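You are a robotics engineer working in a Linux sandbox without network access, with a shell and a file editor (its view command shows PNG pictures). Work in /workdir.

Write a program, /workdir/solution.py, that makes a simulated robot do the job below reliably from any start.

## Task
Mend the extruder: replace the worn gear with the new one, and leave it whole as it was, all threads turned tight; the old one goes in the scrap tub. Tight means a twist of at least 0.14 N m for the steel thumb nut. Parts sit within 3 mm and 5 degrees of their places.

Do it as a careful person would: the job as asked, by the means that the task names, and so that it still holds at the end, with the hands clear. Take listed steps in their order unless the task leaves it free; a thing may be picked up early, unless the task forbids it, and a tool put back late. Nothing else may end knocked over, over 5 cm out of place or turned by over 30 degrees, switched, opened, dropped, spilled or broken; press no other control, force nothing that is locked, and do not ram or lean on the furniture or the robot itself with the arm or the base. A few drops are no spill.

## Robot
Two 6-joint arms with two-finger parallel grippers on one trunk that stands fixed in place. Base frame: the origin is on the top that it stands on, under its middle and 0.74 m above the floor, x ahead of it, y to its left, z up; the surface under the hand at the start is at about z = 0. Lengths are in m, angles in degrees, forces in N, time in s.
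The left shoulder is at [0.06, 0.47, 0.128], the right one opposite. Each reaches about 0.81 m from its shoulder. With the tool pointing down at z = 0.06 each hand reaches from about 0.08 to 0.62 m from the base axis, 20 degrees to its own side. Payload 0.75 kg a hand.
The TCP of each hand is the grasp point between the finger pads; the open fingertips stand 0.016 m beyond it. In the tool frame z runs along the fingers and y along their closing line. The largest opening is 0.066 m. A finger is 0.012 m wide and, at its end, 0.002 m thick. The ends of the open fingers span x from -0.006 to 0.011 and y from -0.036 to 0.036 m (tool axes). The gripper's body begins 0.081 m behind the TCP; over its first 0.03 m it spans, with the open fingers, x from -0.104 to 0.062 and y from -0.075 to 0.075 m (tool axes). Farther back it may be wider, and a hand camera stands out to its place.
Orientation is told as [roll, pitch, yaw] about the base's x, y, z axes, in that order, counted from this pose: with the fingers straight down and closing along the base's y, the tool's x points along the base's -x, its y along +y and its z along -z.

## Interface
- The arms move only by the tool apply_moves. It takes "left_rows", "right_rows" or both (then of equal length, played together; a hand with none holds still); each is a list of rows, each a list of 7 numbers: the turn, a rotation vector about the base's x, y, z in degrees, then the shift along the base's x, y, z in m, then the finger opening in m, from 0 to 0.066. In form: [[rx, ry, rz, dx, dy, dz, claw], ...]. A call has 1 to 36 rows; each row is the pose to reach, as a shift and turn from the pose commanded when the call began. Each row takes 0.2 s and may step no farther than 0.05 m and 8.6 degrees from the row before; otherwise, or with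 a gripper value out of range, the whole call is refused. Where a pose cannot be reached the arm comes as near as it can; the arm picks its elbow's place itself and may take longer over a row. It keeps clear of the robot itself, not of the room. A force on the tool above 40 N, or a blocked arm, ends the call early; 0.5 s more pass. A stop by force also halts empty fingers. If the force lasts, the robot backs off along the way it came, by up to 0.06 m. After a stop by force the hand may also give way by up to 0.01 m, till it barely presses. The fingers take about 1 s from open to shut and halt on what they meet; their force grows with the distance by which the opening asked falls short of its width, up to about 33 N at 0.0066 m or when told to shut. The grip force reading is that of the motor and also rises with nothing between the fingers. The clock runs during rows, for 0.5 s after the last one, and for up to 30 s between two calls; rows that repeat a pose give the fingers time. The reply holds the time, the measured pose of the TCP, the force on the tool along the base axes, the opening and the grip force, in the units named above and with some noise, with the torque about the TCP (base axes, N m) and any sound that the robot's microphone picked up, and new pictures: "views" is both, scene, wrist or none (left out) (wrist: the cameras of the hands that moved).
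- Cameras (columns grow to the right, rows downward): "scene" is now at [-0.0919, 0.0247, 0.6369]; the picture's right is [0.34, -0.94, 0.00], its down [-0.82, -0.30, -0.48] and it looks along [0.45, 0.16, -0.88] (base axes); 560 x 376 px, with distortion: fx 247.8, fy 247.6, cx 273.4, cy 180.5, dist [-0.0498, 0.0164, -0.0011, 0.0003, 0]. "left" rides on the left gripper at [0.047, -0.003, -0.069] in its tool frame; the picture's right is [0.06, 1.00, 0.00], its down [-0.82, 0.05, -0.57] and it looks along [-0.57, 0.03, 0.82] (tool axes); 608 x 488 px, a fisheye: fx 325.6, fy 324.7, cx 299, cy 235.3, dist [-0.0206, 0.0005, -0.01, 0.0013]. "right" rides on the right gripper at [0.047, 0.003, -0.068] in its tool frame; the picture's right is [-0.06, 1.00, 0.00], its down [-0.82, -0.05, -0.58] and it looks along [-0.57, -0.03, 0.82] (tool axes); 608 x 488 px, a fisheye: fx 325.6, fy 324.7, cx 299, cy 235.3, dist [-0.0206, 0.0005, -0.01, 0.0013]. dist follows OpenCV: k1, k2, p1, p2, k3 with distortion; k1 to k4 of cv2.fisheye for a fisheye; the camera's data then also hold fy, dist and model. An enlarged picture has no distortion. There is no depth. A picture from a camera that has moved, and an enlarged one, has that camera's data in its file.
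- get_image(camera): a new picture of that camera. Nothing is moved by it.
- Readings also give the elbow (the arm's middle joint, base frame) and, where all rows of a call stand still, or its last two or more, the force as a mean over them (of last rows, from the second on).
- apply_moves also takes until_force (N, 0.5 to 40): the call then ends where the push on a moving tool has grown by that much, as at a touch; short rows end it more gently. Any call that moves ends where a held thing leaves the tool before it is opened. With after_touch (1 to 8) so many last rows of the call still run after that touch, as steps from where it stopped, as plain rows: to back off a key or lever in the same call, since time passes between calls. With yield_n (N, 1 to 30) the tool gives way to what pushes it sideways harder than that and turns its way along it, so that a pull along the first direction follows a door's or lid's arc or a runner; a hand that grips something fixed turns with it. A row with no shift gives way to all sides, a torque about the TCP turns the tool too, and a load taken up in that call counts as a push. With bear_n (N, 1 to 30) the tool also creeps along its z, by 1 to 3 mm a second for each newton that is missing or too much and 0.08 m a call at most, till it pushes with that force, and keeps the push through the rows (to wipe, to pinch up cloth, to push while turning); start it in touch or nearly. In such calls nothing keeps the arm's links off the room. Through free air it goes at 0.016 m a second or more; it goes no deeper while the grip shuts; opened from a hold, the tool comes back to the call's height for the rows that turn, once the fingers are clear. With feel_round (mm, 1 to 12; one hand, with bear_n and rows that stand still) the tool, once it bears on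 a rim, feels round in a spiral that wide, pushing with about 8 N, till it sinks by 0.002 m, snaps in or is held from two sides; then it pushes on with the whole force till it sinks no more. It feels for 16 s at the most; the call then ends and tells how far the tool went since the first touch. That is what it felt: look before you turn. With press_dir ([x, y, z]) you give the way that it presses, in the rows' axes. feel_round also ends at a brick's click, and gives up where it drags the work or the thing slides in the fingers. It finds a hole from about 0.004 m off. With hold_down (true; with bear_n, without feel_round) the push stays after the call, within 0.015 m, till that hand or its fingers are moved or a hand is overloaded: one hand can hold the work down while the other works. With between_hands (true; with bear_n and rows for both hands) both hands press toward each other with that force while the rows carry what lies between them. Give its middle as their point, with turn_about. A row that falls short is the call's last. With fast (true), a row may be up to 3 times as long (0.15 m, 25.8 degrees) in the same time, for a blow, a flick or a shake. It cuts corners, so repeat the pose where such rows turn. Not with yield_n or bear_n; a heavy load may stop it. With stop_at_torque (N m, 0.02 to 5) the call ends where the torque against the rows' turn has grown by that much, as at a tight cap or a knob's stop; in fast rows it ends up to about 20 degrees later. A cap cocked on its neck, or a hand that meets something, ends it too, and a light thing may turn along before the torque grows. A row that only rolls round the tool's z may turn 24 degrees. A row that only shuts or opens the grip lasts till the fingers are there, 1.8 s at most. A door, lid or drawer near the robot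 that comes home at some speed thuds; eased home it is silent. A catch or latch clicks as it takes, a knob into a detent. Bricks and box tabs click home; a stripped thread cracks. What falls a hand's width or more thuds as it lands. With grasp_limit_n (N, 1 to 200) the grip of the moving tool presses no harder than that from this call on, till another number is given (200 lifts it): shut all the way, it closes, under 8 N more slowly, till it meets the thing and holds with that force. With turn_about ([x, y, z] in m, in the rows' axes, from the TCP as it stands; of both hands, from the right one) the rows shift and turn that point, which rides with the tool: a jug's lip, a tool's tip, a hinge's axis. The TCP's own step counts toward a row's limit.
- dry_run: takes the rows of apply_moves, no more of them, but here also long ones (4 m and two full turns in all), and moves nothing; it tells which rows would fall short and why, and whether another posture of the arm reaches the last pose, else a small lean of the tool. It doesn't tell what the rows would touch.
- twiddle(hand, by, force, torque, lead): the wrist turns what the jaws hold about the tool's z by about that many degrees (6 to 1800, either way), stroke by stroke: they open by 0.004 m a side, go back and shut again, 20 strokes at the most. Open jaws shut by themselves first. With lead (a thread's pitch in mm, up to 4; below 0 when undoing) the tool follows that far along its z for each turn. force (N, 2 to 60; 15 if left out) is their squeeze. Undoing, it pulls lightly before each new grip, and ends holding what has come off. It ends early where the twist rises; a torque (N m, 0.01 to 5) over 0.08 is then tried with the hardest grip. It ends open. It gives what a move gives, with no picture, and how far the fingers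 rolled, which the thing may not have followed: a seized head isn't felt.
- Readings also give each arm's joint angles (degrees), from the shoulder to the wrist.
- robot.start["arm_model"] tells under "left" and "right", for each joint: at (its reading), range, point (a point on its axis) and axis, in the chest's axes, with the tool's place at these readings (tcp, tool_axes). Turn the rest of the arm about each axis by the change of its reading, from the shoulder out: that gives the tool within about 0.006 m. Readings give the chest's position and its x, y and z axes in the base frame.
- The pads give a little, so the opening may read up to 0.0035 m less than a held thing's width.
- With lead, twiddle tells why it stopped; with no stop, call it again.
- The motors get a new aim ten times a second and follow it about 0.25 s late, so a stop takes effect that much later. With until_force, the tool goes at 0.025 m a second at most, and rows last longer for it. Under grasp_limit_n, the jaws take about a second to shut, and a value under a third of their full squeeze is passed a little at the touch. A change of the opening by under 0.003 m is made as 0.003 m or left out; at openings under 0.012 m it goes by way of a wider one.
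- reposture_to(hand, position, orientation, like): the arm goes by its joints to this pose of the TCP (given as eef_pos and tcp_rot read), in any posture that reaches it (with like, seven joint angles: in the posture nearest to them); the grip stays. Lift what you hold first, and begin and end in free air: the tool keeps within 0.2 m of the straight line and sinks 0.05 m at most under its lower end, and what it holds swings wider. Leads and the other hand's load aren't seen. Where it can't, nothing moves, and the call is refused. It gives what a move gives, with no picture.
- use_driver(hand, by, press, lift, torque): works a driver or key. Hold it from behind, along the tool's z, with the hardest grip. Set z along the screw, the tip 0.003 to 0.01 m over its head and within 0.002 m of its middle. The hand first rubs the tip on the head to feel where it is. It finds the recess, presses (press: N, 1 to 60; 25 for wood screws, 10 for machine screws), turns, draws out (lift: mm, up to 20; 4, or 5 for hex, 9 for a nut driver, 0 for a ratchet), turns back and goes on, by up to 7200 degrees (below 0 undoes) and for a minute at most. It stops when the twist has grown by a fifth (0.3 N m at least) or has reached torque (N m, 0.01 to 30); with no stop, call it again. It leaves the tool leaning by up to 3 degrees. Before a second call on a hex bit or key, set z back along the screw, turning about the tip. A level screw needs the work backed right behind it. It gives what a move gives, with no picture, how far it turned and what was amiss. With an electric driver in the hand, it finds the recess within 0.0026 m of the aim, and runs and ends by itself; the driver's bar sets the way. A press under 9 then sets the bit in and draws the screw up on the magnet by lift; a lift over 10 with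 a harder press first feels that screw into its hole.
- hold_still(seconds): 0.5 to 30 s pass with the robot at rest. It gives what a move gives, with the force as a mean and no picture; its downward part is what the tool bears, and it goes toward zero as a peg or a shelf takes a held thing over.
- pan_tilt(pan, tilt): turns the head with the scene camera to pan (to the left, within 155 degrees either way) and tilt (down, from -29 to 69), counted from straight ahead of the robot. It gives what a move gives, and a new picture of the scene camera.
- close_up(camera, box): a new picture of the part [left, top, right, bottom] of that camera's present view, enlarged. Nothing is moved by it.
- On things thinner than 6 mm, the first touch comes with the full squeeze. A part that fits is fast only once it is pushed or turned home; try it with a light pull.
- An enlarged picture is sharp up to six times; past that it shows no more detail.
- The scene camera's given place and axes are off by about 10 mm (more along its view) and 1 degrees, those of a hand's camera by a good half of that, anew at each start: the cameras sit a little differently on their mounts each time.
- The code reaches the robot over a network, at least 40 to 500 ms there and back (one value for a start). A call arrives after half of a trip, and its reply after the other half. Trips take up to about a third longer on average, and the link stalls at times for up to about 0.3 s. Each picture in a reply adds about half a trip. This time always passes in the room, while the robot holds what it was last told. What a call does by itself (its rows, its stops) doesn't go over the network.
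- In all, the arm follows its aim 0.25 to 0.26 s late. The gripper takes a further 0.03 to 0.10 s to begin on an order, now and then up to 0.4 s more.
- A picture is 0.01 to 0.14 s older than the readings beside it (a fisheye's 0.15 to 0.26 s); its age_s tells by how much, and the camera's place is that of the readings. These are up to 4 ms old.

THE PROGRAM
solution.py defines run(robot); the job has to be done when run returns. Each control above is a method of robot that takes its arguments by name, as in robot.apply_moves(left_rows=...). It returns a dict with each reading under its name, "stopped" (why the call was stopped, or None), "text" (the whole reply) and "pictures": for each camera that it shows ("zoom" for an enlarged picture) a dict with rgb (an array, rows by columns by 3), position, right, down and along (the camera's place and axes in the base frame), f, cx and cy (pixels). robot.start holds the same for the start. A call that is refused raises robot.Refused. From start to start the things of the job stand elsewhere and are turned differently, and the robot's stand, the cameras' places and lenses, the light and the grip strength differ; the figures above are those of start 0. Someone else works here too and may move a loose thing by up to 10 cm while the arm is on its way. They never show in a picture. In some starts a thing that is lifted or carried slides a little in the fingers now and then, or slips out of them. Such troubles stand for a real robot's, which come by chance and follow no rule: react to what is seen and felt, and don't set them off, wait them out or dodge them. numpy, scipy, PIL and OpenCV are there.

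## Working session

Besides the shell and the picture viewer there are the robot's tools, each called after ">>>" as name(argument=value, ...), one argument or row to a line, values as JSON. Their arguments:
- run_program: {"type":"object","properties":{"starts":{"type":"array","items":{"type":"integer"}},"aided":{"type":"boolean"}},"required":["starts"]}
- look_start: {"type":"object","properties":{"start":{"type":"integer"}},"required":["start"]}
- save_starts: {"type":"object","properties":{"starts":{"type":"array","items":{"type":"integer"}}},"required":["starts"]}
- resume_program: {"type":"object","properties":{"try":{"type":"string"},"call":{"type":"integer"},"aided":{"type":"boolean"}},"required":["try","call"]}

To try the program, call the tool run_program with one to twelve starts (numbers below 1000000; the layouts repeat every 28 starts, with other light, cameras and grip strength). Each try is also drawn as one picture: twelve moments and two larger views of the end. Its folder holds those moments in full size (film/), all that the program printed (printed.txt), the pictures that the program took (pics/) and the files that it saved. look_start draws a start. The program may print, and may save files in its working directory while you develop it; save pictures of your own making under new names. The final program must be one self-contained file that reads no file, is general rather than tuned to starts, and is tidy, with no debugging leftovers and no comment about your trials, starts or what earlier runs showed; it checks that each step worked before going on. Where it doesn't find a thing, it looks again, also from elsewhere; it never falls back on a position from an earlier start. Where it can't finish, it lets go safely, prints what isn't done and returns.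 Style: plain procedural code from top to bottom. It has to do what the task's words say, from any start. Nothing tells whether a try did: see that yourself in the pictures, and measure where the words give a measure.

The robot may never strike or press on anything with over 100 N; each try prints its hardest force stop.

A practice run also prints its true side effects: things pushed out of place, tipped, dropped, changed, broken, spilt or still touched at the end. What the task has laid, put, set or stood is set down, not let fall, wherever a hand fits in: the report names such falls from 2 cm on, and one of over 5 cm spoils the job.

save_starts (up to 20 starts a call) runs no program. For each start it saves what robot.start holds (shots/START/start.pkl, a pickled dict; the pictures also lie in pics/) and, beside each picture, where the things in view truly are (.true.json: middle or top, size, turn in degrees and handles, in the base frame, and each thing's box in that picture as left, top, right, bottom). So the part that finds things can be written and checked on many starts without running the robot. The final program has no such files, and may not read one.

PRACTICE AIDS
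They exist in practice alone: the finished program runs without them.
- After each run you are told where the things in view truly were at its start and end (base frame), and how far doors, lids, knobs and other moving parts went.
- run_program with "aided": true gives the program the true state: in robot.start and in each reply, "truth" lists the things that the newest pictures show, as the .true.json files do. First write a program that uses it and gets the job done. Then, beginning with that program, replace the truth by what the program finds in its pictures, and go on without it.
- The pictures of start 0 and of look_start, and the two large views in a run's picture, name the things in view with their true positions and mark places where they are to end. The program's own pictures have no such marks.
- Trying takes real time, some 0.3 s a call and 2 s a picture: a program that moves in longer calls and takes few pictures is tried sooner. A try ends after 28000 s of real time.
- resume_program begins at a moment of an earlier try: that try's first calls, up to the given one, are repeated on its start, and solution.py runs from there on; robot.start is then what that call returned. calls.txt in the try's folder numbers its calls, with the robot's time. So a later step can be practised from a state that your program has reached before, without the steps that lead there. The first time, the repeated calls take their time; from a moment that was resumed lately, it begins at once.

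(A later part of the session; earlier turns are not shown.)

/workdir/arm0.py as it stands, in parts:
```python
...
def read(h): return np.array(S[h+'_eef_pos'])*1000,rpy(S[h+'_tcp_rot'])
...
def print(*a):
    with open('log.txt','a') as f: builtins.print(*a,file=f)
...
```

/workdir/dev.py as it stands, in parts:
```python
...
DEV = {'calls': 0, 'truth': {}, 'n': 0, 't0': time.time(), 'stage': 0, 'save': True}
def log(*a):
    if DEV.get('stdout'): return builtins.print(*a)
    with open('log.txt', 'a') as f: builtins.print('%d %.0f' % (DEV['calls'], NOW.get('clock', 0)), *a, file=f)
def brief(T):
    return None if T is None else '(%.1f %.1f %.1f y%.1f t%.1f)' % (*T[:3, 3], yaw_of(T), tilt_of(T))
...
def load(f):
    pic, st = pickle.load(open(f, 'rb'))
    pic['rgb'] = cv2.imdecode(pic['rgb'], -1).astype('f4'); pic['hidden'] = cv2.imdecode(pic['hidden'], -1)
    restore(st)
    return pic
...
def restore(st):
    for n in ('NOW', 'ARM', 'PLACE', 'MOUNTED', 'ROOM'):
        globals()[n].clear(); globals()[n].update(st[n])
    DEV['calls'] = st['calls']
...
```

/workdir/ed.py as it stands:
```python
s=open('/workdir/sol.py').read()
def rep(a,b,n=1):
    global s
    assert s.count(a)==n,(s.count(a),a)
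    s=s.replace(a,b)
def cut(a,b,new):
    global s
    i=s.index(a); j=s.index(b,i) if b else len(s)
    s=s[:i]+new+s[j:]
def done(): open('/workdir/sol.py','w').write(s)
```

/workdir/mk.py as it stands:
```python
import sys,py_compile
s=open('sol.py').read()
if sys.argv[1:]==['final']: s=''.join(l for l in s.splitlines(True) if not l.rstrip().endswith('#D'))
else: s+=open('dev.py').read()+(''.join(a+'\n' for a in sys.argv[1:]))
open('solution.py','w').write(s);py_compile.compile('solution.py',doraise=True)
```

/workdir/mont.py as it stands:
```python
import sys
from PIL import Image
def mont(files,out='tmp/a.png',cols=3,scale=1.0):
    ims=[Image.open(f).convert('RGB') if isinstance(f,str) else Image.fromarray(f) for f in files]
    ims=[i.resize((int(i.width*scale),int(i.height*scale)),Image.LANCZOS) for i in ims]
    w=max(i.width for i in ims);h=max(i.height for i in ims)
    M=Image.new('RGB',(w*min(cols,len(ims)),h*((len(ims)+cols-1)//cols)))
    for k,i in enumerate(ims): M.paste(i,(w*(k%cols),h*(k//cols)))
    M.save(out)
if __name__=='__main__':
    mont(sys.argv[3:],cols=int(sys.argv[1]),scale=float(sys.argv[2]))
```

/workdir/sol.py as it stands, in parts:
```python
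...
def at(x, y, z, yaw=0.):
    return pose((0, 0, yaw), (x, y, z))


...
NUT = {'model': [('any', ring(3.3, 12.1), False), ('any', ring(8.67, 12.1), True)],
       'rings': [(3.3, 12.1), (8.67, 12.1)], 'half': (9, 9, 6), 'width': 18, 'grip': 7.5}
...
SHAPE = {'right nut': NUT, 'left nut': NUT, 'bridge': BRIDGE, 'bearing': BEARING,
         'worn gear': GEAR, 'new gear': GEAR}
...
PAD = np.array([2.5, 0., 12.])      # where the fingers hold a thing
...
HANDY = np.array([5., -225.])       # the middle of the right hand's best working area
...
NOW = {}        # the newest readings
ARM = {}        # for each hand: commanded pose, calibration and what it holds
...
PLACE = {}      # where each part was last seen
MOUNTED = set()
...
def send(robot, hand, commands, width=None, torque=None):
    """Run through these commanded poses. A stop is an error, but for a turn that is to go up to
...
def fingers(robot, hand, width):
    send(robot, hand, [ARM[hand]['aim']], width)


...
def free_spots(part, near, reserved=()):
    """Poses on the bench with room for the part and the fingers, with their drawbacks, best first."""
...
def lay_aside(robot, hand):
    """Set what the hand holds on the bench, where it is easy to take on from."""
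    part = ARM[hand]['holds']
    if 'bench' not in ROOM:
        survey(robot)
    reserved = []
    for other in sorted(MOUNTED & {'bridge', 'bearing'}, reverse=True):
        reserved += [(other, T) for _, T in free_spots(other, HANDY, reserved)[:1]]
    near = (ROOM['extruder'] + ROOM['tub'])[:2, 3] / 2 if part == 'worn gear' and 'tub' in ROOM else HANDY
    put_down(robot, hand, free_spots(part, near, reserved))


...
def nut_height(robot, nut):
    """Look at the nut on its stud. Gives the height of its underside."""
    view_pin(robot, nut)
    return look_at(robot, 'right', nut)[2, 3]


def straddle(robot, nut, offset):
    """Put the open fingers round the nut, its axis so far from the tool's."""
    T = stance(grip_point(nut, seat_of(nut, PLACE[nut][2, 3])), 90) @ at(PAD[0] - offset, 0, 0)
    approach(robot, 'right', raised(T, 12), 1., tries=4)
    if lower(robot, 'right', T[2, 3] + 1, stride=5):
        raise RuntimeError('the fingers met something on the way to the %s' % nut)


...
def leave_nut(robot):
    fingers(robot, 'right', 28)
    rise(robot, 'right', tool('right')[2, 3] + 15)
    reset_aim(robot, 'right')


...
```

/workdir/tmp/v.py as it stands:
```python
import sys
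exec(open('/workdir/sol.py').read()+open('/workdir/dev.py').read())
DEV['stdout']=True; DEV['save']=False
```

```bash
cd /workdir && for d in runs/047_* runs/051_*; do echo -n "${d:5} "; grep " leaflet " $d/log.txt | sed 's/.*T(/(/' | uniq | tr '\n' ' '; echo -n " | "; grep -E " choose " $d/log.txt | awk '{c=$(NF-1); if (c>-4) printf "%s:(%s %s)%s ", $4,$5,$6,c}'; echo; done; python3 mont.py 1 1.5 runs/051_start188/k0254_map.jpg 2>/dev/null || ls runs/051_start188/*map*
```

```text
047_start160 (268 -115 142 y-91.0 t0)  | 
047_start161 (254 -167 142 y-87.0 t0)  | 
047_start162 (258 -73 142 y-91.0 t0)  | 
047_start163 (249 -145 142 y-92.0 t0)  | 
047_start164 (253 -174 142 y-88.0 t0)  | 
047_start165 (243 -18 142 y-92.0 t0)  | 
047_start166 (239 68 142 y-91.0 t0)  | 
047_start167 (271 -139 142 y-90.0 t0)  | 
047_start168 (265 -16 142 y-89.0 t0)  | 
047_start169 (253 -76 142 y-86.0 t0)  | 
047_start170 (269 14 142 y-89.0 t0)  | 
047_start171 (258 21 142 y-90.0 t0)  | 
051_start182 (255 -100 142 y-91.0 t0)  | 
051_start184 (260 30 142 y-87.0 t0)  | 
051_start185 (252 -87 142 y-94.0 t0)  | 
051_start186 (264 -71 142 y-88.0 t0)  | 
051_start187 (257 -74 142 y-90.0 t0)  | 
051_start188 (268 -114 142 y-91.0 t0)  | right:((139.9 -338.4)3.0 right:((169.6 193.0)11.7 right:((140.9 -338.4)9.0 
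051_start189 (254 -167 142 y-87.0 t0)  | 
051_start190 (258 -73 142 y-91.0 t0)  | 
051_start191 (249 -145 142 y-92.0 t0)  | 
051_start192 (253 -174 142 y-88.0 t0)  | 
051_start193 (243 -18 142 y-92.0 t0)  | 
051_start194 (239 68 142 y-91.0 t0)  | 
```

```bash
cd /workdir && python3 mont.py 1 2 runs/051_start188/k0009_map.jpg; grep -E " choose |STAGE" runs/047_start160/log.txt | head -14 | cut -c1-120; grep -E " choose |STAGE" runs/051_start188/log.txt | head -12 | cut -c1-120
```

```text
0 0 ==== STAGE look_over bench real 0
11 12 ==== STAGE take_off right nut real 13
71 118 choose right (98.1 -170.4 119.6 y90.0 t0.0) roll 7 cost -14.9 8
84 133 choose right (-21.0 -268.3 18.1 y120.0 t0.3) roll 8 cost -38.7 8
100 152 ==== STAGE take_off left nut real 116
159 258 choose right (99.0 -62.3 119.1 y90.0 t0.0) roll 5 cost -14.9 8
171 273 choose right (69.1 -248.2 19.2 y120.0 t0.5) roll 32 cost -34.9 8
187 293 ==== STAGE take_off bridge real 224
188 293 choose right (98.4 -116.6 104.0 y89.5 t0.0) roll 6 cost -14.9 8
201 314 choose right (30.0 -278.3 19.0 y90.3 t0.6) roll -9 cost -37.1 8
217 332 ==== STAGE take_off bearing real 253
218 332 choose right (98.4 -124.3 94.5 y90.0 t0.0) roll 6 cost -14.7 8
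232 352 choose right (-29.2 -228.8 17.5 y60.0 t0.4) roll -50 cost -39.5 8
247 372 ==== STAGE scrap worn gear real 284
0 0 ==== STAGE look_over bench real 0
10 13 ==== STAGE take_off right nut real 22
88 132 choose right (75.1 -167.8 120.2 y90.0 t0.0) roll 3 cost -14.9 8
101 151 choose right (-21.9 -267.7 19.9 y120.0 t0.4) roll 8 cost -38.7 8
116 170 ==== STAGE take_off left nut real 203
191 285 choose right (76.1 -60.3 119.2 y90.0 t0.0) roll 2 cost -15.0 8
204 305 choose right (60.7 -251.9 19.4 y-60.0 t0.7) roll -150 cost -34.0 8
220 329 ==== STAGE take_off bridge real 375
221 329 choose right (75.6 -113.9 104.0 y89.5 t0.0) roll 2 cost -15.0 8
240 355 choose right (139.9 -338.4 18.5 y90.1 t0.6) roll 31 cost 3.0 8
294 377 choose right (169.6 193.0 18.6 y89.1 t39.5) roll 10 cost 11.7 8
313 398 choose right (140.9 -338.4 19.3 y88.2 t4.0) roll 35 cost 9.0 8
```

View /workdir/tmp/a.png

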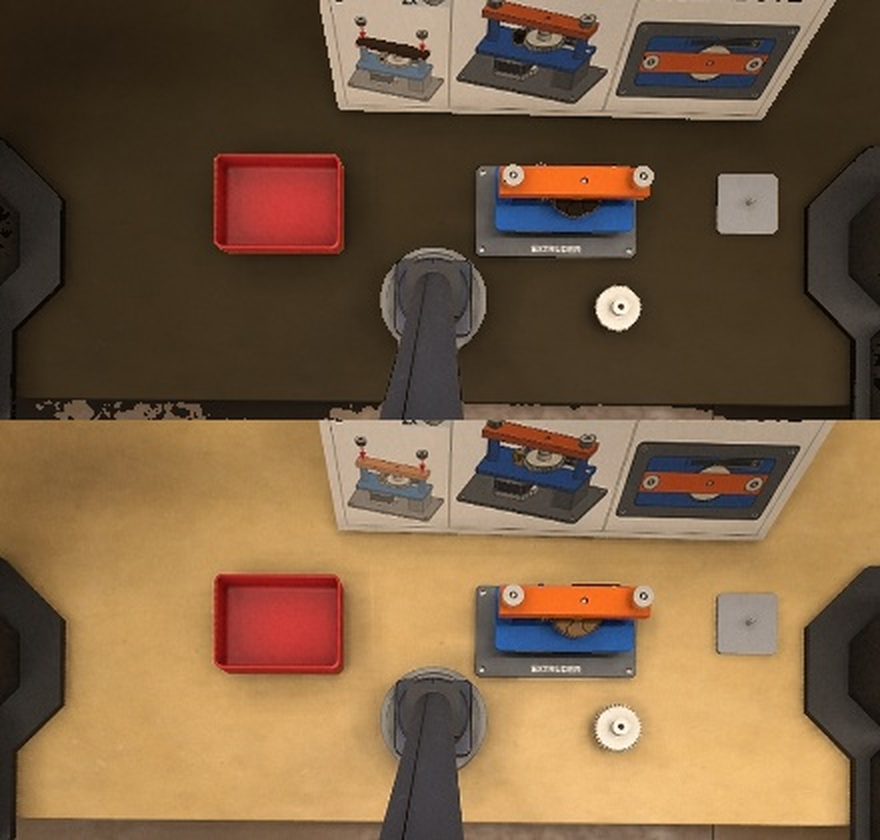

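```bash
cd /workdir && cat > tmp/t.py <<'E'
exec(open('/workdir/tmp/v.py').read())
restore(pickle.load(open('runs/051_start188/s0220.pkl','rb')))
for p,T in PLACE.items(): print(p,brief(T),p in MOUNTED)
MOUNTED.discard('bridge'); PLACE.pop('bridge')
res=[('bearing',T) for _,T in free_spots('bearing',HANDY,[])[:1]]
print([brief(T) for _,T in res])
for d,T in free_spots('bridge',HANDY,res)[:12]: print(round(d,1),brief(T))
print()
for d,T in free_spots('bridge',HANDY,[])[:12]: print(round(d,1),brief(T))
E
python3 tmp/t.py
```

```text
bearing (75.6 -124.1 76.0 y-0.5 t0.0) True
bridge (75.6 -116.4 85.0 y-0.5 t0.0) True
worn gear (75.6 -124.1 48.0 y-0.5 t0.0) True
new gear (-22.1 -174.6 0.0 y0.1 t0.2) False
right nut (-18.9 -272.6 1.0 y30.1 t0.5) False
left nut (60.1 -250.7 0.3 y-151.0 t1.0) False
['(0.0 -230.0 0.0 y-0.0 t0.0)']
-11.4 (140.0 -280.0 0.0 y-0.0 t0.0)
-11.0 (140.0 -290.0 0.0 y-0.0 t0.0)
-10.6 (140.0 -300.0 0.0 y-0.0 t0.0)
-10.0 (140.0 -310.0 0.0 y-0.0 t0.0)
-9.5 (140.0 -320.0 0.0 y-0.0 t0.0)
-8.9 (140.0 -330.0 0.0 y-0.0 t0.0)
-7.3 (140.0 -340.0 0.0 y-0.0 t0.0)
-4.2 (150.0 -120.0 0.0 y-0.0 t0.0)
-3.2 (150.0 -110.0 0.0 y-0.0 t0.0)
-1.2 (150.0 -100.0 0.0 y-0.0 t0.0)
0.5 (170.0 -410.0 0.0 y-0.0 t0.0)
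0.8 (150.0 -90.0 0.0 y-0.0 t0.0)

-23.3 (20.0 -270.0 0.0 y-0.0 t0.0)
-21.3 (20.0 -280.0 0.0 y-0.0 t0.0)
-17.9 (20.0 -290.0 0.0 y-0.0 t0.0)
-11.4 (140.0 -280.0 0.0 y-0.0 t0.0)
-11.0 (140.0 -290.0 0.0 y-0.0 t0.0)
-10.6 (140.0 -300.0 0.0 y-0.0 t0.0)
-10.0 (140.0 -310.0 0.0 y-0.0 t0.0)
-9.5 (140.0 -320.0 0.0 y-0.0 t0.0)
-8.9 (140.0 -330.0 0.0 y-0.0 t0.0)
-7.3 (140.0 -340.0 0.0 y-0.0 t0.0)
-4.2 (150.0 -120.0 0.0 y-0.0 t0.0)
-3.2 (150.0 -110.0 0.0 y-0.0 t0.0)
```

```bash
cd /workdir && cat > tmp/e.py <<'E'
exec(open('/workdir/ed.py').read())
rep('''    """Set what the hand holds on the bench, where it is easy to take on from."""
''','''    """Set what the hand holds on the bench, where it is easy to take on from.
    The nuts leave the best places to the parts that come after them."""
''')
rep('''    for other in sorted(MOUNTED & {'bridge', 'bearing'}, reverse=True):
''','''    for other in ('bridge', 'bearing') if SHAPE[part] is NUT else ():
''')
done()
E
python3 tmp/e.py; python3 mk.py; grep -v "  fit" runs/051_start187/log.txt | sed -n '/screw_on left/,$p' | grep -E "stroke|twist|look|STAGE|range" | cut -c1-220
```

```text
536 834 ==== STAGE screw_on left nut real 989
546 851 look left nut (99.2 -293.6 -1.2 y-1.3 t0.3) T(87 -283 6 y-165.0 t0) (95 -74 101 y-174.0 t0)
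548 854 look left nut (98.9 -293.5 -1.5 y-1.3 t0.2) T(87 -283 6 y-165.0 t0) (95 -74 101 y-174.0 t0)
577 898 look left nut (107.2 21.6 100.2 y8.9 t0.7) T(95 34 106 y-155.0 t0) (95 -74 101 y-174.0 t0)
580 901 look left nut (107.2 21.5 100.3 y9.0 t0.8) T(95 34 106 y-155.0 t0) (95 -74 101 y-174.0 t0)
596 901 range [-150, 150]
604 920   stroke [0.6 0.6 1.2] [-1.   0.5] 16.5 False T(95 34 105 y-94.0 t0) (95 -74 101 y-174.0 t0)
606 929   stroke [ 0.3 -0.5  0.4] [-0.6  0.2] 16.8 False T(95 34 104 y-32.0 t0) (95 -74 101 y-174.0 t0)
608 937   stroke [0.1 1.4 0.5] [-1.3  1.2] 16.5 False T(95 34 104 y29.0 t0) (95 -74 101 y-174.0 t0)
610 946   stroke [-0.6 -0.1  0.6] [-0.5 -0.4] 16.7 False T(95 34 103 y88.0 t0) (95 -74 101 y-174.0 t0)
612 954   stroke [-0.4  0.1  0.7] [-0.3 -0.1] 16.7 False T(95 34 102 y152.0 t0) (95 -74 101 y-174.0 t0)
614 963   stroke [-0.1 -1.   0.6] [-0.3 -0.6] 16.5 False T(95 34 102 y-146.0 t0) (95 -74 101 y-174.0 t0)
616 971   stroke [ 0.9 -0.   1.2] [-0.7  0.3] 16.7 False T(95 34 101 y-87.0 t0) (95 -74 101 y-174.0 t0)
618 978   stroke [0.1 0.4 1.2] [-1.3  0.6] 16.5 True T(95 34 101 y-165.0 t0) (95 -74 101 y-174.0 t0)
625 992 look left nut (107.2 21.6 95.0 y-1.2 t0.1) T(95 34 101 y-165.0 t0) (95 -74 101 y-174.0 t0)
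625 992 ==== STAGE tighten right nut real 1151
629 997 look right nut (104.9 -86.5 95.6 y-1.3 t0.2) T(95 34 101 y-165.0 t0) (95 -74 101 y-174.0 t0)
645 997 range [-150, 150]
651 1012 twist right nut -60.0 0.24 -1.6 16.8 T(95 34 101 y-165.0 t0) (95 -74 101 y-175.0 t0)
660 1028 twist right nut -70.0 0.15 -1.2 16.8 T(95 34 101 y-165.0 t0) (95 -74 101 y-176.0 t0)
669 1044 twist right nut -80.0 0.16 -1.2 16.7 T(95 34 101 y-165.0 t0) (95 -74 101 y-177.0 t0)
678 1060 twist right nut -90.0 0.2 -1.5 16.7 T(95 34 101 y-165.0 t0) (95 -74 101 y-179.0 t0)
687 1077 twist right nut -60.0 0.23 -1.8 16.7 T(95 34 101 y-165.0 t0) (95 -74 101 y-180.0 t0)
697 1094 twist right nut -70.0 0.17 -1.4 16.8 T(95 34 101 y-165.0 t0) (95 -74 101 y179.0 t0)
700 1097 ==== STAGE tighten left nut real 1257
704 1106 look left nut (107.2 21.7 94.9 y-1.2 t0.1) T(95 34 101 y-165.0 t0) (95 -74 101 y179.0 t0)
720 1106 range [-150, 150]
726 1120 twist left nut -60.0 0.19 -1.6 16.7 T(95 34 101 y137.0 t0) (95 -74 101 y179.0 t0)
737 1140 twist left nut -70.0 0.17 -1.0 16.8 T(95 34 101 y137.0 t0) (95 -74 101 y179.0 t0)
747 1159 twist left nut -80.0 0.14 -0.8 16.7 T(95 34 101 y136.0 t0) (95 -74 101 y179.0 t0)
757 1179 twist left nut -90.0 0.14 -1.1 16.7 T(95 34 101 y127.0 t0) (95 -74 101 y179.0 t0)
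768 1200 twist left nut -60.0 0.17 -1.6 16.7 T(95 34 101 y87.0 t0) (95 -74 101 y179.0 t0)
779 1220 twist left nut -70.0 0.22 -1.3 16.8 T(95 34 101 y86.0 t0) (95 -74 101 y179.0 t0)
782 1223 ==== STAGE recheck worn gear real 1388
790 1233 ==== STAGE withdraw hands real 1403
```

```bash
cd /workdir && grep -E "TEXT" runs/051_start187/log.txt | cut -c1-200; ls runs/051_start187/s*.pkl | tail -4; grep -v "  fit" runs/051_start187/log.txt | sed -n '/tighten left/,$p' | cut -c1-150 | head -70; cat runs/037*/log.txt | grep -v "  fit" | cut -c1-160 | tail -40
```

```text
529 820   TEXT ['stopped in row 7 (right hand): the torque grew by the amount asked; the commanded pose is now the measured one']
618 975   TEXT ['stopped in row 7 (right hand): the torque grew by the amount asked; the commanded pose is now the measured one']
runs/051_start187/s0625.pkl
runs/051_start187/s0700.pkl
runs/051_start187/s0782.pkl
runs/051_start187/s0790.pkl
700 1097 ==== STAGE tighten left nut real 1257
704 1106 bearings right 386 0.89 change [-0.05 -0.03 -0.05  2.33 -0.02 -0.24]
704 1106 look left nut (107.2 21.7 94.9 y-1.2 t0.1) T(95 34 101 y-165.0 t0) (95 -74 101 y179.0 t0)
720 1106 range [-150, 150]
721 1112   approach [ 0.74  0.11 -0.36 -0.09  0.78  0.79]
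722 1113   lower [107.8  24.2 120.7] [1.1 0.5 3.2] [-0.3, 1.7, 5.2]
723 1114   lower [107.9  24.2 117. ] [1.  0.5 2.6] [0.2, 2.2, 4.5]
724 1115   lower [107.9  23.7 113.6] [1.  1.  4.5] [0.2, 4.8, 4.3]
726 1120 twist left nut -60.0 0.19 -1.6 16.7 T(95 34 101 y137.0 t0) (95 -74 101 y179.0 t0)
730 1128   approach [ 0.84 -0.09 -0.46  0.01  0.88  4.09]
731 1131   approach [ 0.73 -0.08  0.04 -0.19 -0.12 -2.51]
732 1132   lower [108.1  25.4 124.9] [0.8 0.2 3.1] [-0.7, 2.4, 5.2]
733 1133   lower [107.8  24.7 119.1] [1.1 0.9 3.9] [-0.4, 0.0, 3.1]
734 1134   lower [108.   25.1 116.1] [0.9 0.5 3.9] [0.3, 2.9, 4.8]
735 1135   lower [108.1  25.3 115.6] [0.8 0.3 2.9] [0.4, 3.3, 4.3]
737 1140 twist left nut -70.0 0.17 -1.0 16.8 T(95 34 101 y137.0 t0) (95 -74 101 y179.0 t0)
741 1148   approach [ 0.84 -0.09 -0.36  0.21  0.48  3.59]
742 1151   approach [ 0.93 -0.08  0.14 -0.39  0.58 -0.01]
743 1152   lower [108.4  24.5 122.6] [0.7 0.7 4.9] [-0.2, 4.2, 4.5]
744 1154   lower [108.2  24.7 119.5] [0.9 0.5 3. ] [0.2, 2.1, 4.5]
745 1155   lower [108.2  25.1 115.5] [0.9 0.1 3.7] [0.3, 2.6, 3.9]
747 1159 twist left nut -80.0 0.14 -0.8 16.7 T(95 34 101 y136.0 t0) (95 -74 101 y179.0 t0)
751 1168   approach [ 0.84  0.01 -0.46 -0.49  0.78  3.19]
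752 1171   approach [ 0.73  0.02  0.04  0.81 -0.12 -2.21]
753 1172   lower [106.9  25.6 124. ] [ 1.5 -0.1  3.1] [-0.2, 3.2, 4.7]
754 1173   lower [107.   24.7 118.2] [1.4 0.8 3.9] [-0.5, 2.9, 3.9]
755 1174   lower [106.9  23.9 114.4] [1.5 1.6 5.4] [-0.1, 6.1, 4.2]
757 1179 twist left nut -90.0 0.14 -1.1 16.7 T(95 34 101 y127.0 t0) (95 -74 101 y179.0 t0)
761 1187   approach [ 0.83  0.01 -0.16 -0.09  0.48  3.29]
762 1190   approach [ 0.73  0.01 -0.16  0.01  0.08 -1.51]
763 1192   lower [107.8  25.  123.8] [1.  0.2 3.4] [1.2, 3.2, 4.7]
764 1193   lower [107.8  24.6 118.6] [1.  0.6 3.6] [-0.2, 1.8, 4.9]
765 1194   lower [107.9  25.  116.3] [0.9 0.2 3.3] [0.0, 3.4, 5.1]
766 1195   lower [107.6  24.5 113.9] [1.2 0.7 4.2] [-1.1, 4.5, 4.8]
768 1200 twist left nut -60.0 0.17 -1.6 16.7 T(95 34 101 y87.0 t0) (95 -74 101 y179.0 t0)
772 1207   approach [ 0.94 -0.09 -0.46  0.01  0.88  4.19]
773 1210   approach [ 0.83 -0.08  0.04 -0.29 -0.12 -1.71]
774 1212   lower [107.9  25.6 124.7] [ 1.  -0.   3.4] [-0.7, 2.8, 4.5]
775 1213   lower [108.   24.8 119.5] [0.9 0.8 3.6] [0.5, 2.8, 4.2]
776 1214   lower [107.9  25.  116.5] [1.  0.6 3.3] [-0.4, 2.2, 5.3]
777 1215   lower [108.1  25.6 115.2] [ 0.8 -0.   3.1] [0.6, 1.6, 4.2]
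779 1220 twist left nut -70.0 0.22 -1.3 16.8 T(95 34 101 y86.0 t0) (95 -74 101 y179.0 t0)
782 1223 ==== STAGE recheck worn gear real 1388
787 1233 tub (110.3 235.8 30.0 y-1.3 t0.0) T(95 250 4 y-90.0 tNone) (95 250 15 y-90.0 t0)
787 1233 leaflet (271.2 -91.5 0.0 y-1.1 t0.0) 210 T(257 -74 142 y-90.0 t0)
788 1233 search seek_from_head worn gear (114.0 238.3 0.0 y-0.4 t0.3) T(95 248 18 y-88.0 t0)
790 1233 tub (110.4 235.6 30.0 y-1.2 t0.0) T(95 250 4 y-90.0 tNone) (95 250 15 y-90.0 t0)
790 1233 leaflet (271.2 -91.5 0.0 y-1.1 t0.0) 212 T(257 -74 142 y-90.0 t0)
790 1233 ==== STAGE withdraw hands real 1403
790 1233 END real 1403
799 1323 bearings right 327 0.91 change [ 0.05  0.28  0.13 -1.38  0.31 -0.02]
799 1323 look right nut (100.0 -62.7 95.3 y-1.3 t0.1) T(95 34 101 y-144.0 t0) (95 -74 101 y-2.0 t0)
800 1326   approach [ 0.57 -0.04 -0.29 -0.32  0.54 -0.34]
801 1327   lower [100.3 -58.8 122.4] [ 0.6 -0.7  2. ] [-0.1, 1.1, 4.1]
802 1328   lower [100.4 -59.1 117.7] [ 0.5 -0.4  1.7] [-0.8, 1.4, 5.1]
803 1329   lower [100.1 -60.  115.7] [0.8 0.5 2.2] [0.6, 1.5, 4.9]
805 1331 undo right nut 3 -0.07 0.8 
807 1332 undo right nut 6 -0.07 0.7 T(95 34 101 y-144.0 t0) (95 -74 101 y-1.0 t0)
808 1333 undo right nut 9 -0.1 0.6 
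810 1334 undo right nut 12 -0.14 0.8 T(95 34 101 y-144.0 t0) (95 -74 101 y-1.0 t0)
811 1335 undo right nut 15 -0.17 1.1 
813 1336 undo right nut 18 -0.13 0.9 T(95 34 101 y-144.0 t0) (95 -74 101 y0.0 t0)
814 1337 undo right nut 21 -0.1 0.5 
816 1338 undo right nut 24 -0.11 0.8 T(95 34 101 y-144.0 t0) (95 -74 101 y1.0 t0)
817 1339 undo right nut 27 -0.07 0.6 
819 1340 undo right nut 30 -0.14 0.5 T(95 34 101 y-144.0 t0) (95 -74 101 y2.0 t0)
820 1341 undo right nut 33 -0.09 0.4 
822 1342 undo right nut 36 -0.1 0.5 T(95 34 101 y-144.0 t0) (95 -74 101 y2.0 t0)
823 1343 undo right nut 39 -0.12 0.8 
825 1343 undo right nut 42 -0.1 0.6 T(95 34 101 y-144.0 t0) (95 -74 101 y2.0 t0)
826 1344 undo right nut 45 -0.09 0.5 
828 1345 undo right nut 48 -0.08 0.8 T(95 34 101 y-144.0 t0) (95 -74 101 y3.0 t0)
829 1346 undo right nut 51 -0.12 0.7 
831 1347 undo right nut 54 -0.07 0.3 T(95 34 101 y-144.0 t0) (95 -74 101 y4.0 t0)
832 1348 undo right nut 57 -0.09 0.6 
834 1349 undo right nut 60 -0.08 0.8 T(95 34 101 y-144.0 t0) (95 -74 101 y5.0 t0)
835 1350 undo right nut 63 -0.15 0.7 
837 1351 undo right nut 66 -0.17 1.0 T(95 34 101 y-144.0 t0) (95 -74 101 y7.0 t0)
838 1352 undo right nut 69 -0.15 0.6 
840 1353 undo right nut 72 -0.09 0.7 T(95 34 101 y-144.0 t0) (95 -74 101 y13.0 t0)
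841 1354 undo right nut 75 -0.09 0.7 
843 1355 undo right nut 78 -0.09 0.2 T(95 34 101 y-144.0 t0) (95 -74 101 y20.0 t0)
844 1356 undo right nut 81 -0.09 0.3 
846 1357 undo right nut 84 -0.1 0.5 T(95 34 101 y-144.0 t0) (95 -74 101 y25.0 t0)
847 1358 undo right nut 87 -0.05 0.2 
849 1359 undo right nut 90 -0.03 0.1 T(95 34 101 y-144.0 t0) (95 -74 101 y32.0 t0)
850 1360 undo right nut 93 -0.1 0.3 
852 1361 undo right nut 96 -0.02 0.0 T(95 34 101 y-144.0 t0) (95 -74 101 y38.0 t0)
853 1362 undo right nut 99 -0.12 0.2 
856 1365 END real 1983
```

```bash
cd /workdir && cat > tmp/undo.py <<'E'
def main(robot):
    st=pickle.load(open('/workdir/runs/051_start187/s0782.pkl','rb')); restore(st); NOW.update(robot.start)
    for a in ARM.values(): a['arrival']=a['aim']
    nut='left nut'
    nut_height(robot,nut)
    def yaw():
        robot.get_image(camera='right')
        return [t for n,l in DEV['truth'].items() if 'nut' in n for t in l if t['centre'][1]>0][0]['yaw']
    def slow(total, step):
        straddle(robot, nut, PAD[0]); fingers(robot,'right',0)
        axis = ARM['right']['aim'] @ at(PAD[0], 0, 0)
        out=[]
        for a in np.arange(step, total+step/2, step):
            T=axis @ at(0, 0, -2*a/total, -a) @ at(-PAD[0], 0, 0)
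            send(robot,'right',[T,T])
            out.append('%d:%.2f@%d'%(a,NOW['right_moment'][2],yaw()))
        log('slow',*out)
        leave_nut(robot)
    for k in range(8):
        slow(72,6)
        y=yaw()
        if not 60<y<178: break
    for k in range(3): slow(-72,-4)
E
python3 mk.py "$(cat tmp/undo.py)"
```

```text
(no output)
```

>>> resume_program(
  try="051_start187",
  call=782,
  aided=true,
)

```text
start 187: the program ran to its end; ended at 1604 s after 416 calls; force stops 0; side effects: none; picture: runs/053_start187/film.png
truly, at the start (base frame, m): new gear middle [-0.002, -0.248, 0.014], turned 159.0 degrees; gear bridge middle [0.095, -0.02, 0.09], turned -90.0 degrees; steel thumb nut middle [0.095, 0.034, 0.101], turned -90.0 degrees; steel thumb nut middle [0.095, -0.074, 0.101], turned -90.0 degrees; worn gear middle [0.095, -0.028, 0.062], turned -90.0 degrees; scrap tub top [0.095, 0.25, 0.004], turned -90.0 degrees
truly, at the end (base frame, m): new gear middle [0.095, -0.028, 0.062], turned 152.0 degrees; gear bearing middle [0.095, -0.028, 0.08], turned -101.0 degrees; gear bridge middle [0.095, -0.02, 0.09], turned -90.0 degrees; steel thumb nut middle [0.095, 0.034, 0.101], turned 115.0 degrees; steel thumb nut middle [0.095, -0.074, 0.101], turned 180.0 degrees; worn gear middle [0.095, 0.248, 0.018], turned -88.0 degrees; scrap tub top [0.095, 0.25, 0.004], turned -90.0 degrees; leaflet middle [0.257, -0.074, 0.142], turned -90.0 degrees; scrap tub middle [0.095, 0.25, 0.015], turned -90.0 degrees; gear holder middle [0.105, -0.21, 0.009], turned -90.0 degrees
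```

```bash
cd /workdir && grep -E "slow|CRASH|Error" runs/053_start187/log.txt
```

```text
815 1257 slow 6:-0.17@86 12:-0.23@87 18:-0.10@87 24:-0.13@87 30:-0.10@87 36:-0.19@87 42:-0.18@87 48:-0.13@87 54:-0.26@87 60:-0.19@87 66:-0.15@90 72:-0.15@96
850 1289 slow 6:-0.16@96 12:-0.15@96 18:-0.15@96 24:-0.25@97 30:-0.20@97 36:-0.09@97 42:-0.13@97 48:-0.16@97 54:-0.13@97 60:-0.20@97 66:-0.14@99 72:-0.15@105
885 1322 slow 6:-0.11@105 12:-0.25@106 18:-0.18@106 24:-0.16@106 30:-0.23@106 36:-0.22@106 42:-0.16@106 48:-0.07@106 54:-0.15@107 60:-0.16@107 66:-0.20@107 72:-0.17@107
920 1355 slow 6:-0.12@107 12:-0.16@107 18:-0.16@107 24:-0.13@107 30:-0.20@108 36:-0.21@108 42:-0.16@108 48:-0.09@108 54:-0.17@108 60:-0.16@108 66:-0.17@108 72:-0.18@109
955 1387 slow 6:-0.11@109 12:-0.18@109 18:-0.17@109 24:-0.15@109 30:-0.19@109 36:-0.22@109 42:-0.19@110 48:-0.13@110 54:-0.12@110 60:-0.18@110 66:-0.15@110 72:-0.15@110
987 1414 slow 6:-0.06@110 12:-0.20@110 18:-0.15@110 24:-0.17@111 30:-0.18@111 36:-0.26@111 42:-0.16@111 48:-0.12@111 54:-0.08@111 60:-0.19@111 66:-0.17@112 72:-0.15@112
1021 1446 slow 6:-0.10@112 12:-0.14@112 18:-0.17@112 24:-0.13@112 30:-0.14@112 36:-0.24@112 42:-0.21@113 48:-0.15@113 54:-0.09@113 60:-0.17@113 66:-0.21@113 72:-0.18@113
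1057 1481 slow 6:-0.09@113 12:-0.03@114 18:-0.12@114 24:-0.20@114 30:-0.17@114 36:-0.18@114 42:-0.21@114 48:-0.16@114 54:-0.08@115 60:-0.14@115 66:-0.17@115 72:-0.19@115
1105 1523 slow -4:0.11@115 -8:0.11@115 -12:0.16@115 -16:0.19@115 -20:0.19@115 -24:0.19@115 -28:0.15@115 -32:0.17@115 -36:0.19@115 -40:0.24@115 -44:0.13@115 -48:0.12@115 -52:0.10@115 -56:0.16@115 -60:0.15@115 -64:0.16@115 -68:0.19@115 -72:0.18@115
1151 1563 slow -4:0.11@115 -8:0.12@115 -12:0.15@115 -16:0.14@115 -20:0.15@115 -24:0.18@115 -28:0.14@115 -32:0.19@115 -36:0.22@115 -40:0.23@115 -44:0.19@115 -48:0.11@115 -52:0.09@115 -56:0.14@115 -60:0.22@115 -64:0.17@115 -68:0.17@115 -72:0.11@115
1195 1600 slow -4:0.13@115 -8:0.07@115 -12:0.14@115 -16:0.18@115 -20:0.14@115 -24:0.15@115 -28:0.15@115 -32:0.22@115 -36:0.26@115 -40:0.21@115 -44:0.18@115 -48:0.13@115 -52:0.11@115 -56:0.15@115 -60:0.19@115 -64:0.21@115 -68:0.14@115 -72:0.13@115
```

```bash
cd /workdir; python3 mk.py
```

```text
(no output)
```

>>> run_program(
  starts=[195,196,197,198,199,200,201,202,203,204,205,206],
  aided=true,
)

```text
start 195: the program ran to its end; ended at 1304 s after 819 calls; force stops 0; side effects: none; picture: runs/054_start195/film.png
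truly, at the start (base frame, m): new gear middle [0.14, -0.248, 0.014], turned 70.0 degrees; gear bridge middle [0.095, -0.12, 0.09], turned -90.0 degrees; steel thumb nut middle [0.095, -0.066, 0.101], turned -90.0 degrees; steel thumb nut middle [0.095, -0.174, 0.101], turned -90.0 degrees; worn gear middle [0.095, -0.128, 0.062], turned -90.0 degrees; scrap tub top [0.095, 0.15, 0.004], turned -90.0 degrees; leaflet middle [0.271, -0.139, 0.142], turned -90.0 degrees; gear holder middle [0.105, -0.31, 0.009], turned -90.0 degrees
truly, at the end (base frame, m): new gear middle [0.095, -0.128, 0.062], turned 70.0 degrees; gear bridge middle [0.095, -0.119, 0.09], turned -90.0 degrees; steel thumb nut middle [0.095, -0.066, 0.101], turned -175.0 degrees; steel thumb nut middle [0.095, -0.174, 0.101], turned 156.0 degrees; worn gear middle [0.094, 0.15, 0.018], turned -90.0 degrees; scrap tub top [0.095, 0.15, 0.004], turned -90.0 degrees; leaflet middle [0.271, -0.139, 0.142], turned -90.0 degrees; gear holder middle [0.105, -0.31, 0.009], turned -90.0 degrees; scrap tub middle [0.095, 0.15, 0.015], turned -90.0 degrees
The right nut withstands a twist of 0.17 N m.
The left nut withstands a twist of 0.16 N m.
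The gear is replaced.

start 196: the program ran to its end; ended at 1262 s after 827 calls; force stops 0; side effects: none; picture: runs/054_start196/film.png
truly, at the start (base frame, m): new gear middle [0.009, 0.126, 0.014], turned -104.0 degrees; gear bridge middle [0.095, -0.02, 0.09], turned -90.0 degrees; steel thumb nut middle [0.095, 0.034, 0.101], turned -90.0 degrees; steel thumb nut middle [0.095, -0.074, 0.101], turned -90.0 degrees; worn gear middle [0.095, -0.028, 0.062], turned -90.0 degrees; scrap tub top [0.095, 0.25, 0.004], turned -90.0 degrees; leaflet middle [0.265, -0.016, 0.142], turned -89.0 degrees; scrap tub middle [0.095, 0.25, 0.015], turned -90.0 degrees
truly, at the end (base frame, m): new gear middle [0.095, -0.027, 0.062], turned -121.0 degrees; gear bridge middle [0.096, -0.02, 0.09], turned -90.0 degrees; steel thumb nut middle [0.095, 0.034, 0.101], turned 173.0 degrees; steel thumb nut middle [0.095, -0.074, 0.101], turned -180.0 degrees; worn gear middle [0.084, 0.247, 0.018], turned -89.0 degrees; scrap tub top [0.095, 0.25, 0.004], turned -90.0 degrees; scrap tub middle [0.095, 0.25, 0.015], turned -90.0 degrees; gear holder middle [0.105, -0.21, 0.009], turned -90.0 degrees; leaflet middle [0.265, -0.016, 0.142], turned -89.0 degrees
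The right nut withstands a twist of 0.20 N m.
The left nut withstands a twist of 0.22 N m.
The gear is replaced.

start 197: the program ran to its end; ended at 1192 s after 779 calls; force stops 0; side effects: none; picture: runs/054_start197/film.png
truly, at the start (base frame, m): new gear middle [0.017, -0.305, 0.014], turned 126.0 degrees; gear bridge middle [0.095, -0.12, 0.09], turned -90.0 degrees; steel thumb nut middle [0.095, -0.066, 0.101], turned -90.0 degrees; steel thumb nut middle [0.095, -0.174, 0.101], turned -90.0 degrees; worn gear middle [0.095, -0.128, 0.062], turned -90.0 degrees; scrap tub top [0.095, 0.15, 0.004], turned -90.0 degrees; gear holder middle [0.105, -0.31, 0.009], turned -90.0 degrees; leaflet middle [0.253, -0.076, 0.142], turned -86.0 degrees
truly, at the end (base frame, m): new gear middle [0.095, -0.127, 0.062], turned 119.0 degrees; gear bridge middle [0.096, -0.119, 0.09], turned -90.0 degrees; steel thumb nut middle [0.095, -0.066, 0.101], turned 173.0 degrees; steel thumb nut middle [0.095, -0.174, 0.101], turned 164.0 degrees; worn gear middle [0.095, 0.146, 0.018], turned -92.0 degrees; scrap tub top [0.095, 0.15, 0.004], turned -90.0 degrees; gear holder middle [0.105, -0.31, 0.009], turned -90.0 degrees; leaflet middle [0.253, -0.076, 0.142], turned -86.0 degrees; scrap tub middle [0.095, 0.15, 0.015], turned -90.0 degrees
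The right nut withstands a twist of 0.21 N m.
The left nut withstands a twist of 0.23 N m.
The gear is replaced.

start 198: the program ran to its end; ended at 1389 s after 792 calls; force stops 0; side effects: none; picture: runs/054_start198/film.png
truly, at the start (base frame, m): new gear middle [0.014, -0.259, 0.014], turned 176.0 degrees; gear bridge middle [0.095, -0.02, 0.09], turned -90.0 degrees; steel thumb nut middle [0.095, 0.034, 0.101], turned -90.0 degrees; steel thumb nut middle [0.095, -0.074, 0.101], turned -90.0 degrees; worn gear middle [0.095, -0.028, 0.062], turned -90.0 degrees; scrap tub top [0.095, 0.25, 0.004], turned -90.0 degrees
truly, at the end (base frame, m): new gear middle [0.095, -0.028, 0.062], turned 171.0 degrees; gear bridge middle [0.095, -0.02, 0.09], turned -90.0 degrees; steel thumb nut middle [0.095, 0.034, 0.101], turned 171.0 degrees; steel thumb nut middle [0.095, -0.074, 0.101], turned 164.0 degrees; worn gear middle [0.096, 0.247, 0.018], turned -91.0 degrees; scrap tub top [0.095, 0.25, 0.004], turned -90.0 degrees; scrap tub middle [0.095, 0.25, 0.015], turned -90.0 degrees; gear holder middle [0.105, -0.21, 0.009], turned -90.0 degrees; leaflet middle [0.269, 0.014, 0.142], turned -89.0 degrees
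The right nut withstands a twist of 0.18 N m.
The left nut withstands a twist of 0.23 N m.
The gear is replaced.

start 199: the program ran to its end; ended at 1293 s after 807 calls; force stops 0; side effects: none; picture: runs/054_start199/film.png
truly, at the start (base frame, m): new gear middle [0.061, 0.115, 0.014], turned 78.0 degrees; gear bridge middle [0.095, -0.02, 0.09], turned -90.0 degrees; steel thumb nut middle [0.095, 0.034, 0.101], turned -90.0 degrees; steel thumb nut middle [0.095, -0.074, 0.101], turned -90.0 degrees; worn gear middle [0.095, -0.028, 0.062], turned -90.0 degrees; scrap tub top [0.095, 0.25, 0.004], turned -90.0 degrees
truly, at the end (base frame, m): new gear middle [0.095, -0.028, 0.062], turned 88.0 degrees; gear bridge middle [0.095, -0.019, 0.09], turned -90.0 degrees; steel thumb nut middle [0.095, 0.034, 0.101], turned 156.0 degrees; steel thumb nut middle [0.095, -0.074, 0.101], turned 173.0 degrees; worn gear middle [0.09, 0.248, 0.018], turned -90.0 degrees; scrap tub top [0.095, 0.25, 0.004], turned -90.0 degrees; scrap tub middle [0.095, 0.25, 0.015], turned -90.0 degrees; gear holder middle [0.105, -0.21, 0.009], turned -90.0 degrees; leaflet middle [0.258, 0.021, 0.142], turned -90.0 degrees
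The right nut withstands a twist of 0.21 N m.
The left nut withstands a twist of 0.18 N m.
The gear is replaced.

start 200: the program ran to its end; ended at 1642 s after 807 calls; force stops 0; side effects: none; picture: runs/054_start200/film.png
truly, at the start (base frame, m): new gear middle [0.076, -0.327, 0.014], turned 41.0 degrees; gear bridge middle [0.095, -0.02, 0.09], turned -90.0 degrees; steel thumb nut middle [0.095, 0.034, 0.101], turned -90.0 degrees; steel thumb nut middle [0.095, -0.074, 0.101], turned -90.0 degrees; worn gear middle [0.095, -0.028, 0.062], turned -90.0 degrees; scrap tub top [0.095, 0.25, 0.004], turned -90.0 degrees; leaflet middle [0.265, -0.05, 0.142], turned -92.0 degrees; gear holder middle [0.105, -0.21, 0.009], turned -90.0 degrees
truly, at the end (base frame, m): new gear middle [0.095, -0.028, 0.062], turned 52.0 degrees; gear bridge middle [0.096, -0.02, 0.09], turned -90.0 degrees; steel thumb nut middle [0.095, 0.034, 0.101], turned 164.0 degrees; steel thumb nut middle [0.095, -0.074, 0.101], turned 179.0 degrees; worn gear middle [0.101, 0.25, 0.018], turned -92.0 degrees; scrap tub top [0.095, 0.25, 0.004], turned -90.0 degrees; scrap tub middle [0.095, 0.25, 0.015], turned -90.0 degrees; gear holder middle [0.105, -0.21, 0.009], turned -90.0 degrees; leaflet middle [0.265, -0.05, 0.142], turned -92.0 degrees
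The right nut withstands a twist of 0.21 N m.
The left nut withstands a twist of 0.18 N m.
The gear is replaced.

start 201: the program ran to its end; ended at 1486 s after 792 calls; force stops 0; side effects: none; picture: runs/054_start201/film.png
truly, at the start (base frame, m): new gear middle [0.12, -0.272, 0.014], turned 94.0 degrees; gear bridge middle [0.095, -0.12, 0.09], turned -90.0 degrees; steel thumb nut middle [0.095, -0.066, 0.101], turned -90.0 degrees; steel thumb nut middle [0.095, -0.174, 0.101], turned -90.0 degrees; worn gear middle [0.095, -0.128, 0.062], turned -90.0 degrees; scrap tub top [0.095, 0.15, 0.004], turned -90.0 degrees; leaflet middle [0.264, -0.146, 0.142], turned -92.0 degrees; gear holder middle [0.105, -0.31, 0.009], turned -90.0 degrees
truly, at the end (base frame, m): new gear middle [0.095, -0.128, 0.062], turned 111.0 degrees; gear bridge middle [0.096, -0.119, 0.09], turned -90.0 degrees; steel thumb nut middle [0.095, -0.066, 0.101], turned 156.0 degrees; steel thumb nut middle [0.095, -0.174, 0.101], turned 163.0 degrees; worn gear middle [0.091, 0.148, 0.018], turned -89.0 degrees; scrap tub top [0.095, 0.15, 0.004], turned -90.0 degrees; leaflet middle [0.264, -0.146, 0.142], turned -92.0 degrees; gear holder middle [0.104, -0.313, 0.009], turned -92.0 degrees; scrap tub middle [0.095, 0.15, 0.015], turned -90.0 degrees
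The right nut withstands a twist of 0.20 N m.
The left nut withstands a twist of 0.18 N m.
The gear is replaced.

start 202: the program ran to its end; ended at 1386 s after 787 calls; force stops 0; side effects: none; picture: runs/054_start202/film.png
truly, at the start (base frame, m): new gear middle [0.012, -0.198, 0.014], turned 32.0 degrees; gear bridge middle [0.095, -0.07, 0.09], turned -90.0 degrees; steel thumb nut middle [0.095, -0.016, 0.101], turned -90.0 degrees; steel thumb nut middle [0.095, -0.124, 0.101], turned -90.0 degrees; worn gear middle [0.095, -0.078, 0.062], turned -90.0 degrees; scrap tub top [0.123, 0.075, 0.004], turned -95.0 degrees; leaflet middle [0.264, -0.07, 0.142], turned -90.0 degrees; gear holder middle [0.105, -0.26, 0.009], turned -90.0 degrees
truly, at the end (base frame, m): new gear middle [0.095, -0.078, 0.062], turned 22.0 degrees; gear bridge middle [0.095, -0.07, 0.09], turned -90.0 degrees; steel thumb nut middle [0.095, -0.016, 0.101], turned 135.0 degrees; steel thumb nut middle [0.095, -0.124, 0.101], turned 147.0 degrees; worn gear middle [0.12, 0.076, 0.018], turned -93.0 degrees; scrap tub top [0.123, 0.075, 0.004], turned -95.0 degrees; gear holder middle [0.105, -0.26, 0.009], turned -90.0 degrees; leaflet middle [0.264, -0.07, 0.142], turned -90.0 degrees; scrap tub middle [0.123, 0.075, 0.015], turned -95.0 degrees
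The right nut withstands a twist of 0.23 N m.
The left nut withstands a twist of 0.22 N m.
The gear is replaced.

start 203: the program ran to its end; ended at 1322 s after 937 calls; force stops 0; side effects: none; picture: runs/054_start203/film.png
truly, at the start (base frame, m): new gear middle [0.027, -0.296, 0.014], turned 119.0 degrees; gear bridge middle [0.095, -0.02, 0.09], turned -90.0 degrees; steel thumb nut middle [0.095, 0.034, 0.101], turned -90.0 degrees; steel thumb nut middle [0.095, -0.074, 0.101], turned -90.0 degrees; worn gear middle [0.095, -0.028, 0.062], turned -90.0 degrees; scrap tub top [0.095, 0.25, 0.004], turned -90.0 degrees; leaflet middle [0.255, -0.026, 0.142], turned -94.0 degrees; gear holder middle [0.105, -0.21, 0.009], turned -90.0 degrees
truly, at the end (base frame, m): new gear middle [0.095, -0.028, 0.062], turned 139.0 degrees; gear bridge middle [0.095, -0.02, 0.09], turned -90.0 degrees; steel thumb nut middle [0.095, 0.034, 0.101], turned 160.0 degrees; steel thumb nut middle [0.095, -0.074, 0.101], turned 171.0 degrees; worn gear middle [0.098, 0.248, 0.018], turned -90.0 degrees; scrap tub top [0.095, 0.25, 0.004], turned -90.0 degrees; scrap tub middle [0.095, 0.25, 0.015], turned -90.0 degrees; gear holder middle [0.105, -0.21, 0.009], turned -90.0 degrees; leaflet middle [0.255, -0.026, 0.142], turned -94.0 degrees
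The right nut withstands a twist of 0.24 N m.
The left nut withstands a twist of 0.22 N m.
The gear is replaced.

start 204: the program ran to its end; ended at 1340 s after 801 calls; force stops 0; side effects: none; picture: runs/054_start204/film.png
truly, at the start (base frame, m): new gear middle [0.01, -0.2, 0.014], turned -38.0 degrees; gear bridge middle [0.095, -0.02, 0.09], turned -90.0 degrees; steel thumb nut middle [0.095, 0.034, 0.101], turned -90.0 degrees; steel thumb nut middle [0.095, -0.074, 0.101], turned -90.0 degrees; worn gear middle [0.095, -0.028, 0.062], turned -90.0 degrees; scrap tub top [0.095, 0.25, 0.004], turned -90.0 degrees
truly, at the end (base frame, m): new gear middle [0.095, -0.028, 0.062], turned -49.0 degrees; gear bridge middle [0.096, -0.02, 0.09], turned -90.0 degrees; steel thumb nut middle [0.095, 0.034, 0.101], turned 158.0 degrees; steel thumb nut middle [0.095, -0.074, 0.101], turned -163.0 degrees; worn gear middle [0.092, 0.249, 0.018], turned -91.0 degrees; scrap tub top [0.095, 0.25, 0.004], turned -90.0 degrees; scrap tub middle [0.095, 0.25, 0.015], turned -90.0 degrees; gear holder middle [0.105, -0.21, 0.009], turned -90.0 degrees; leaflet middle [0.259, 0.039, 0.142], turned -91.0 degrees
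The right nut withstands a twist of 0.16 N m.
The left nut withstands a twist of 0.18 N m.
The gear is replaced.

start 205: the program ran to its end; ended at 1348 s after 814 calls; force stops 0; side effects: none; picture: runs/054_start205/film.png
truly, at the start (base frame, m): new gear middle [-0.006, -0.296, 0.014], turned -7.0 degrees; gear bridge middle [0.095, -0.12, 0.09], turned -90.0 degrees; steel thumb nut middle [0.095, -0.066, 0.101], turned -90.0 degrees; steel thumb nut middle [0.095, -0.174, 0.101], turned -90.0 degrees; worn gear middle [0.095, -0.128, 0.062], turned -90.0 degrees; scrap tub top [0.095, 0.15, 0.004], turned -90.0 degrees; leaflet middle [0.242, -0.141, 0.142], turned -94.0 degrees; gear holder middle [0.105, -0.31, 0.009], turned -90.0 degrees
truly, at the end (base frame, m): new gear middle [0.095, -0.127, 0.062], turned -31.0 degrees; gear bridge middle [0.095, -0.119, 0.09], turned -90.0 degrees; steel thumb nut middle [0.095, -0.066, 0.101], turned 178.0 degrees; steel thumb nut middle [0.095, -0.174, 0.101], turned 175.0 degrees; worn gear middle [0.093, 0.149, 0.018], turned -90.0 degrees; scrap tub top [0.095, 0.15, 0.004], turned -90.0 degrees; leaflet middle [0.242, -0.141, 0.142], turned -94.0 degrees; gear holder middle [0.105, -0.31, 0.009], turned -90.0 degrees; scrap tub middle [0.095, 0.15, 0.015], turned -90.0 degrees
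The right nut withstands a twist of 0.27 N m.
The left nut withstands a twist of 0.25 N m.
The gear is replaced.

start 206: the program ran to its end; ended at 1451 s after 924 calls; force stops 0; side effects: none; picture: runs/054_start206/film.png
truly, at the start (base frame, m): new gear middle [0.011, -0.31, 0.014], turned -83.0 degrees; gear bridge middle [0.095, -0.12, 0.09], turned -90.0 degrees; steel thumb nut middle [0.095, -0.066, 0.101], turned -90.0 degrees; steel thumb nut middle [0.095, -0.174, 0.101], turned -90.0 degrees; worn gear middle [0.095, -0.128, 0.062], turned -90.0 degrees; scrap tub top [0.095, 0.15, 0.004], turned -90.0 degrees; leaflet middle [0.242, -0.138, 0.142], turned -89.0 degrees; gear holder middle [0.105, -0.31, 0.009], turned -90.0 degrees
truly, at the end (base frame, m): new gear middle [0.095, -0.128, 0.062], turned -90.0 degrees; gear bridge middle [0.095, -0.12, 0.09], turned -90.0 degrees; steel thumb nut middle [0.095, -0.066, 0.101], turned 175.0 degrees; steel thumb nut middle [0.095, -0.174, 0.101], turned 166.0 degrees; worn gear middle [0.093, 0.144, 0.018], turned -88.0 degrees; scrap tub top [0.095, 0.15, 0.004], turned -90.0 degrees; leaflet middle [0.242, -0.138, 0.142], turned -89.0 degrees; gear holder middle [0.105, -0.31, 0.009], turned -90.0 degrees; scrap tub middle [0.095, 0.15, 0.015], turned -90.0 degrees
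The right nut withstands a twist of 0.15 N m.
The left nut withstands a twist of 0.10 N m.
The gear is replaced.
```

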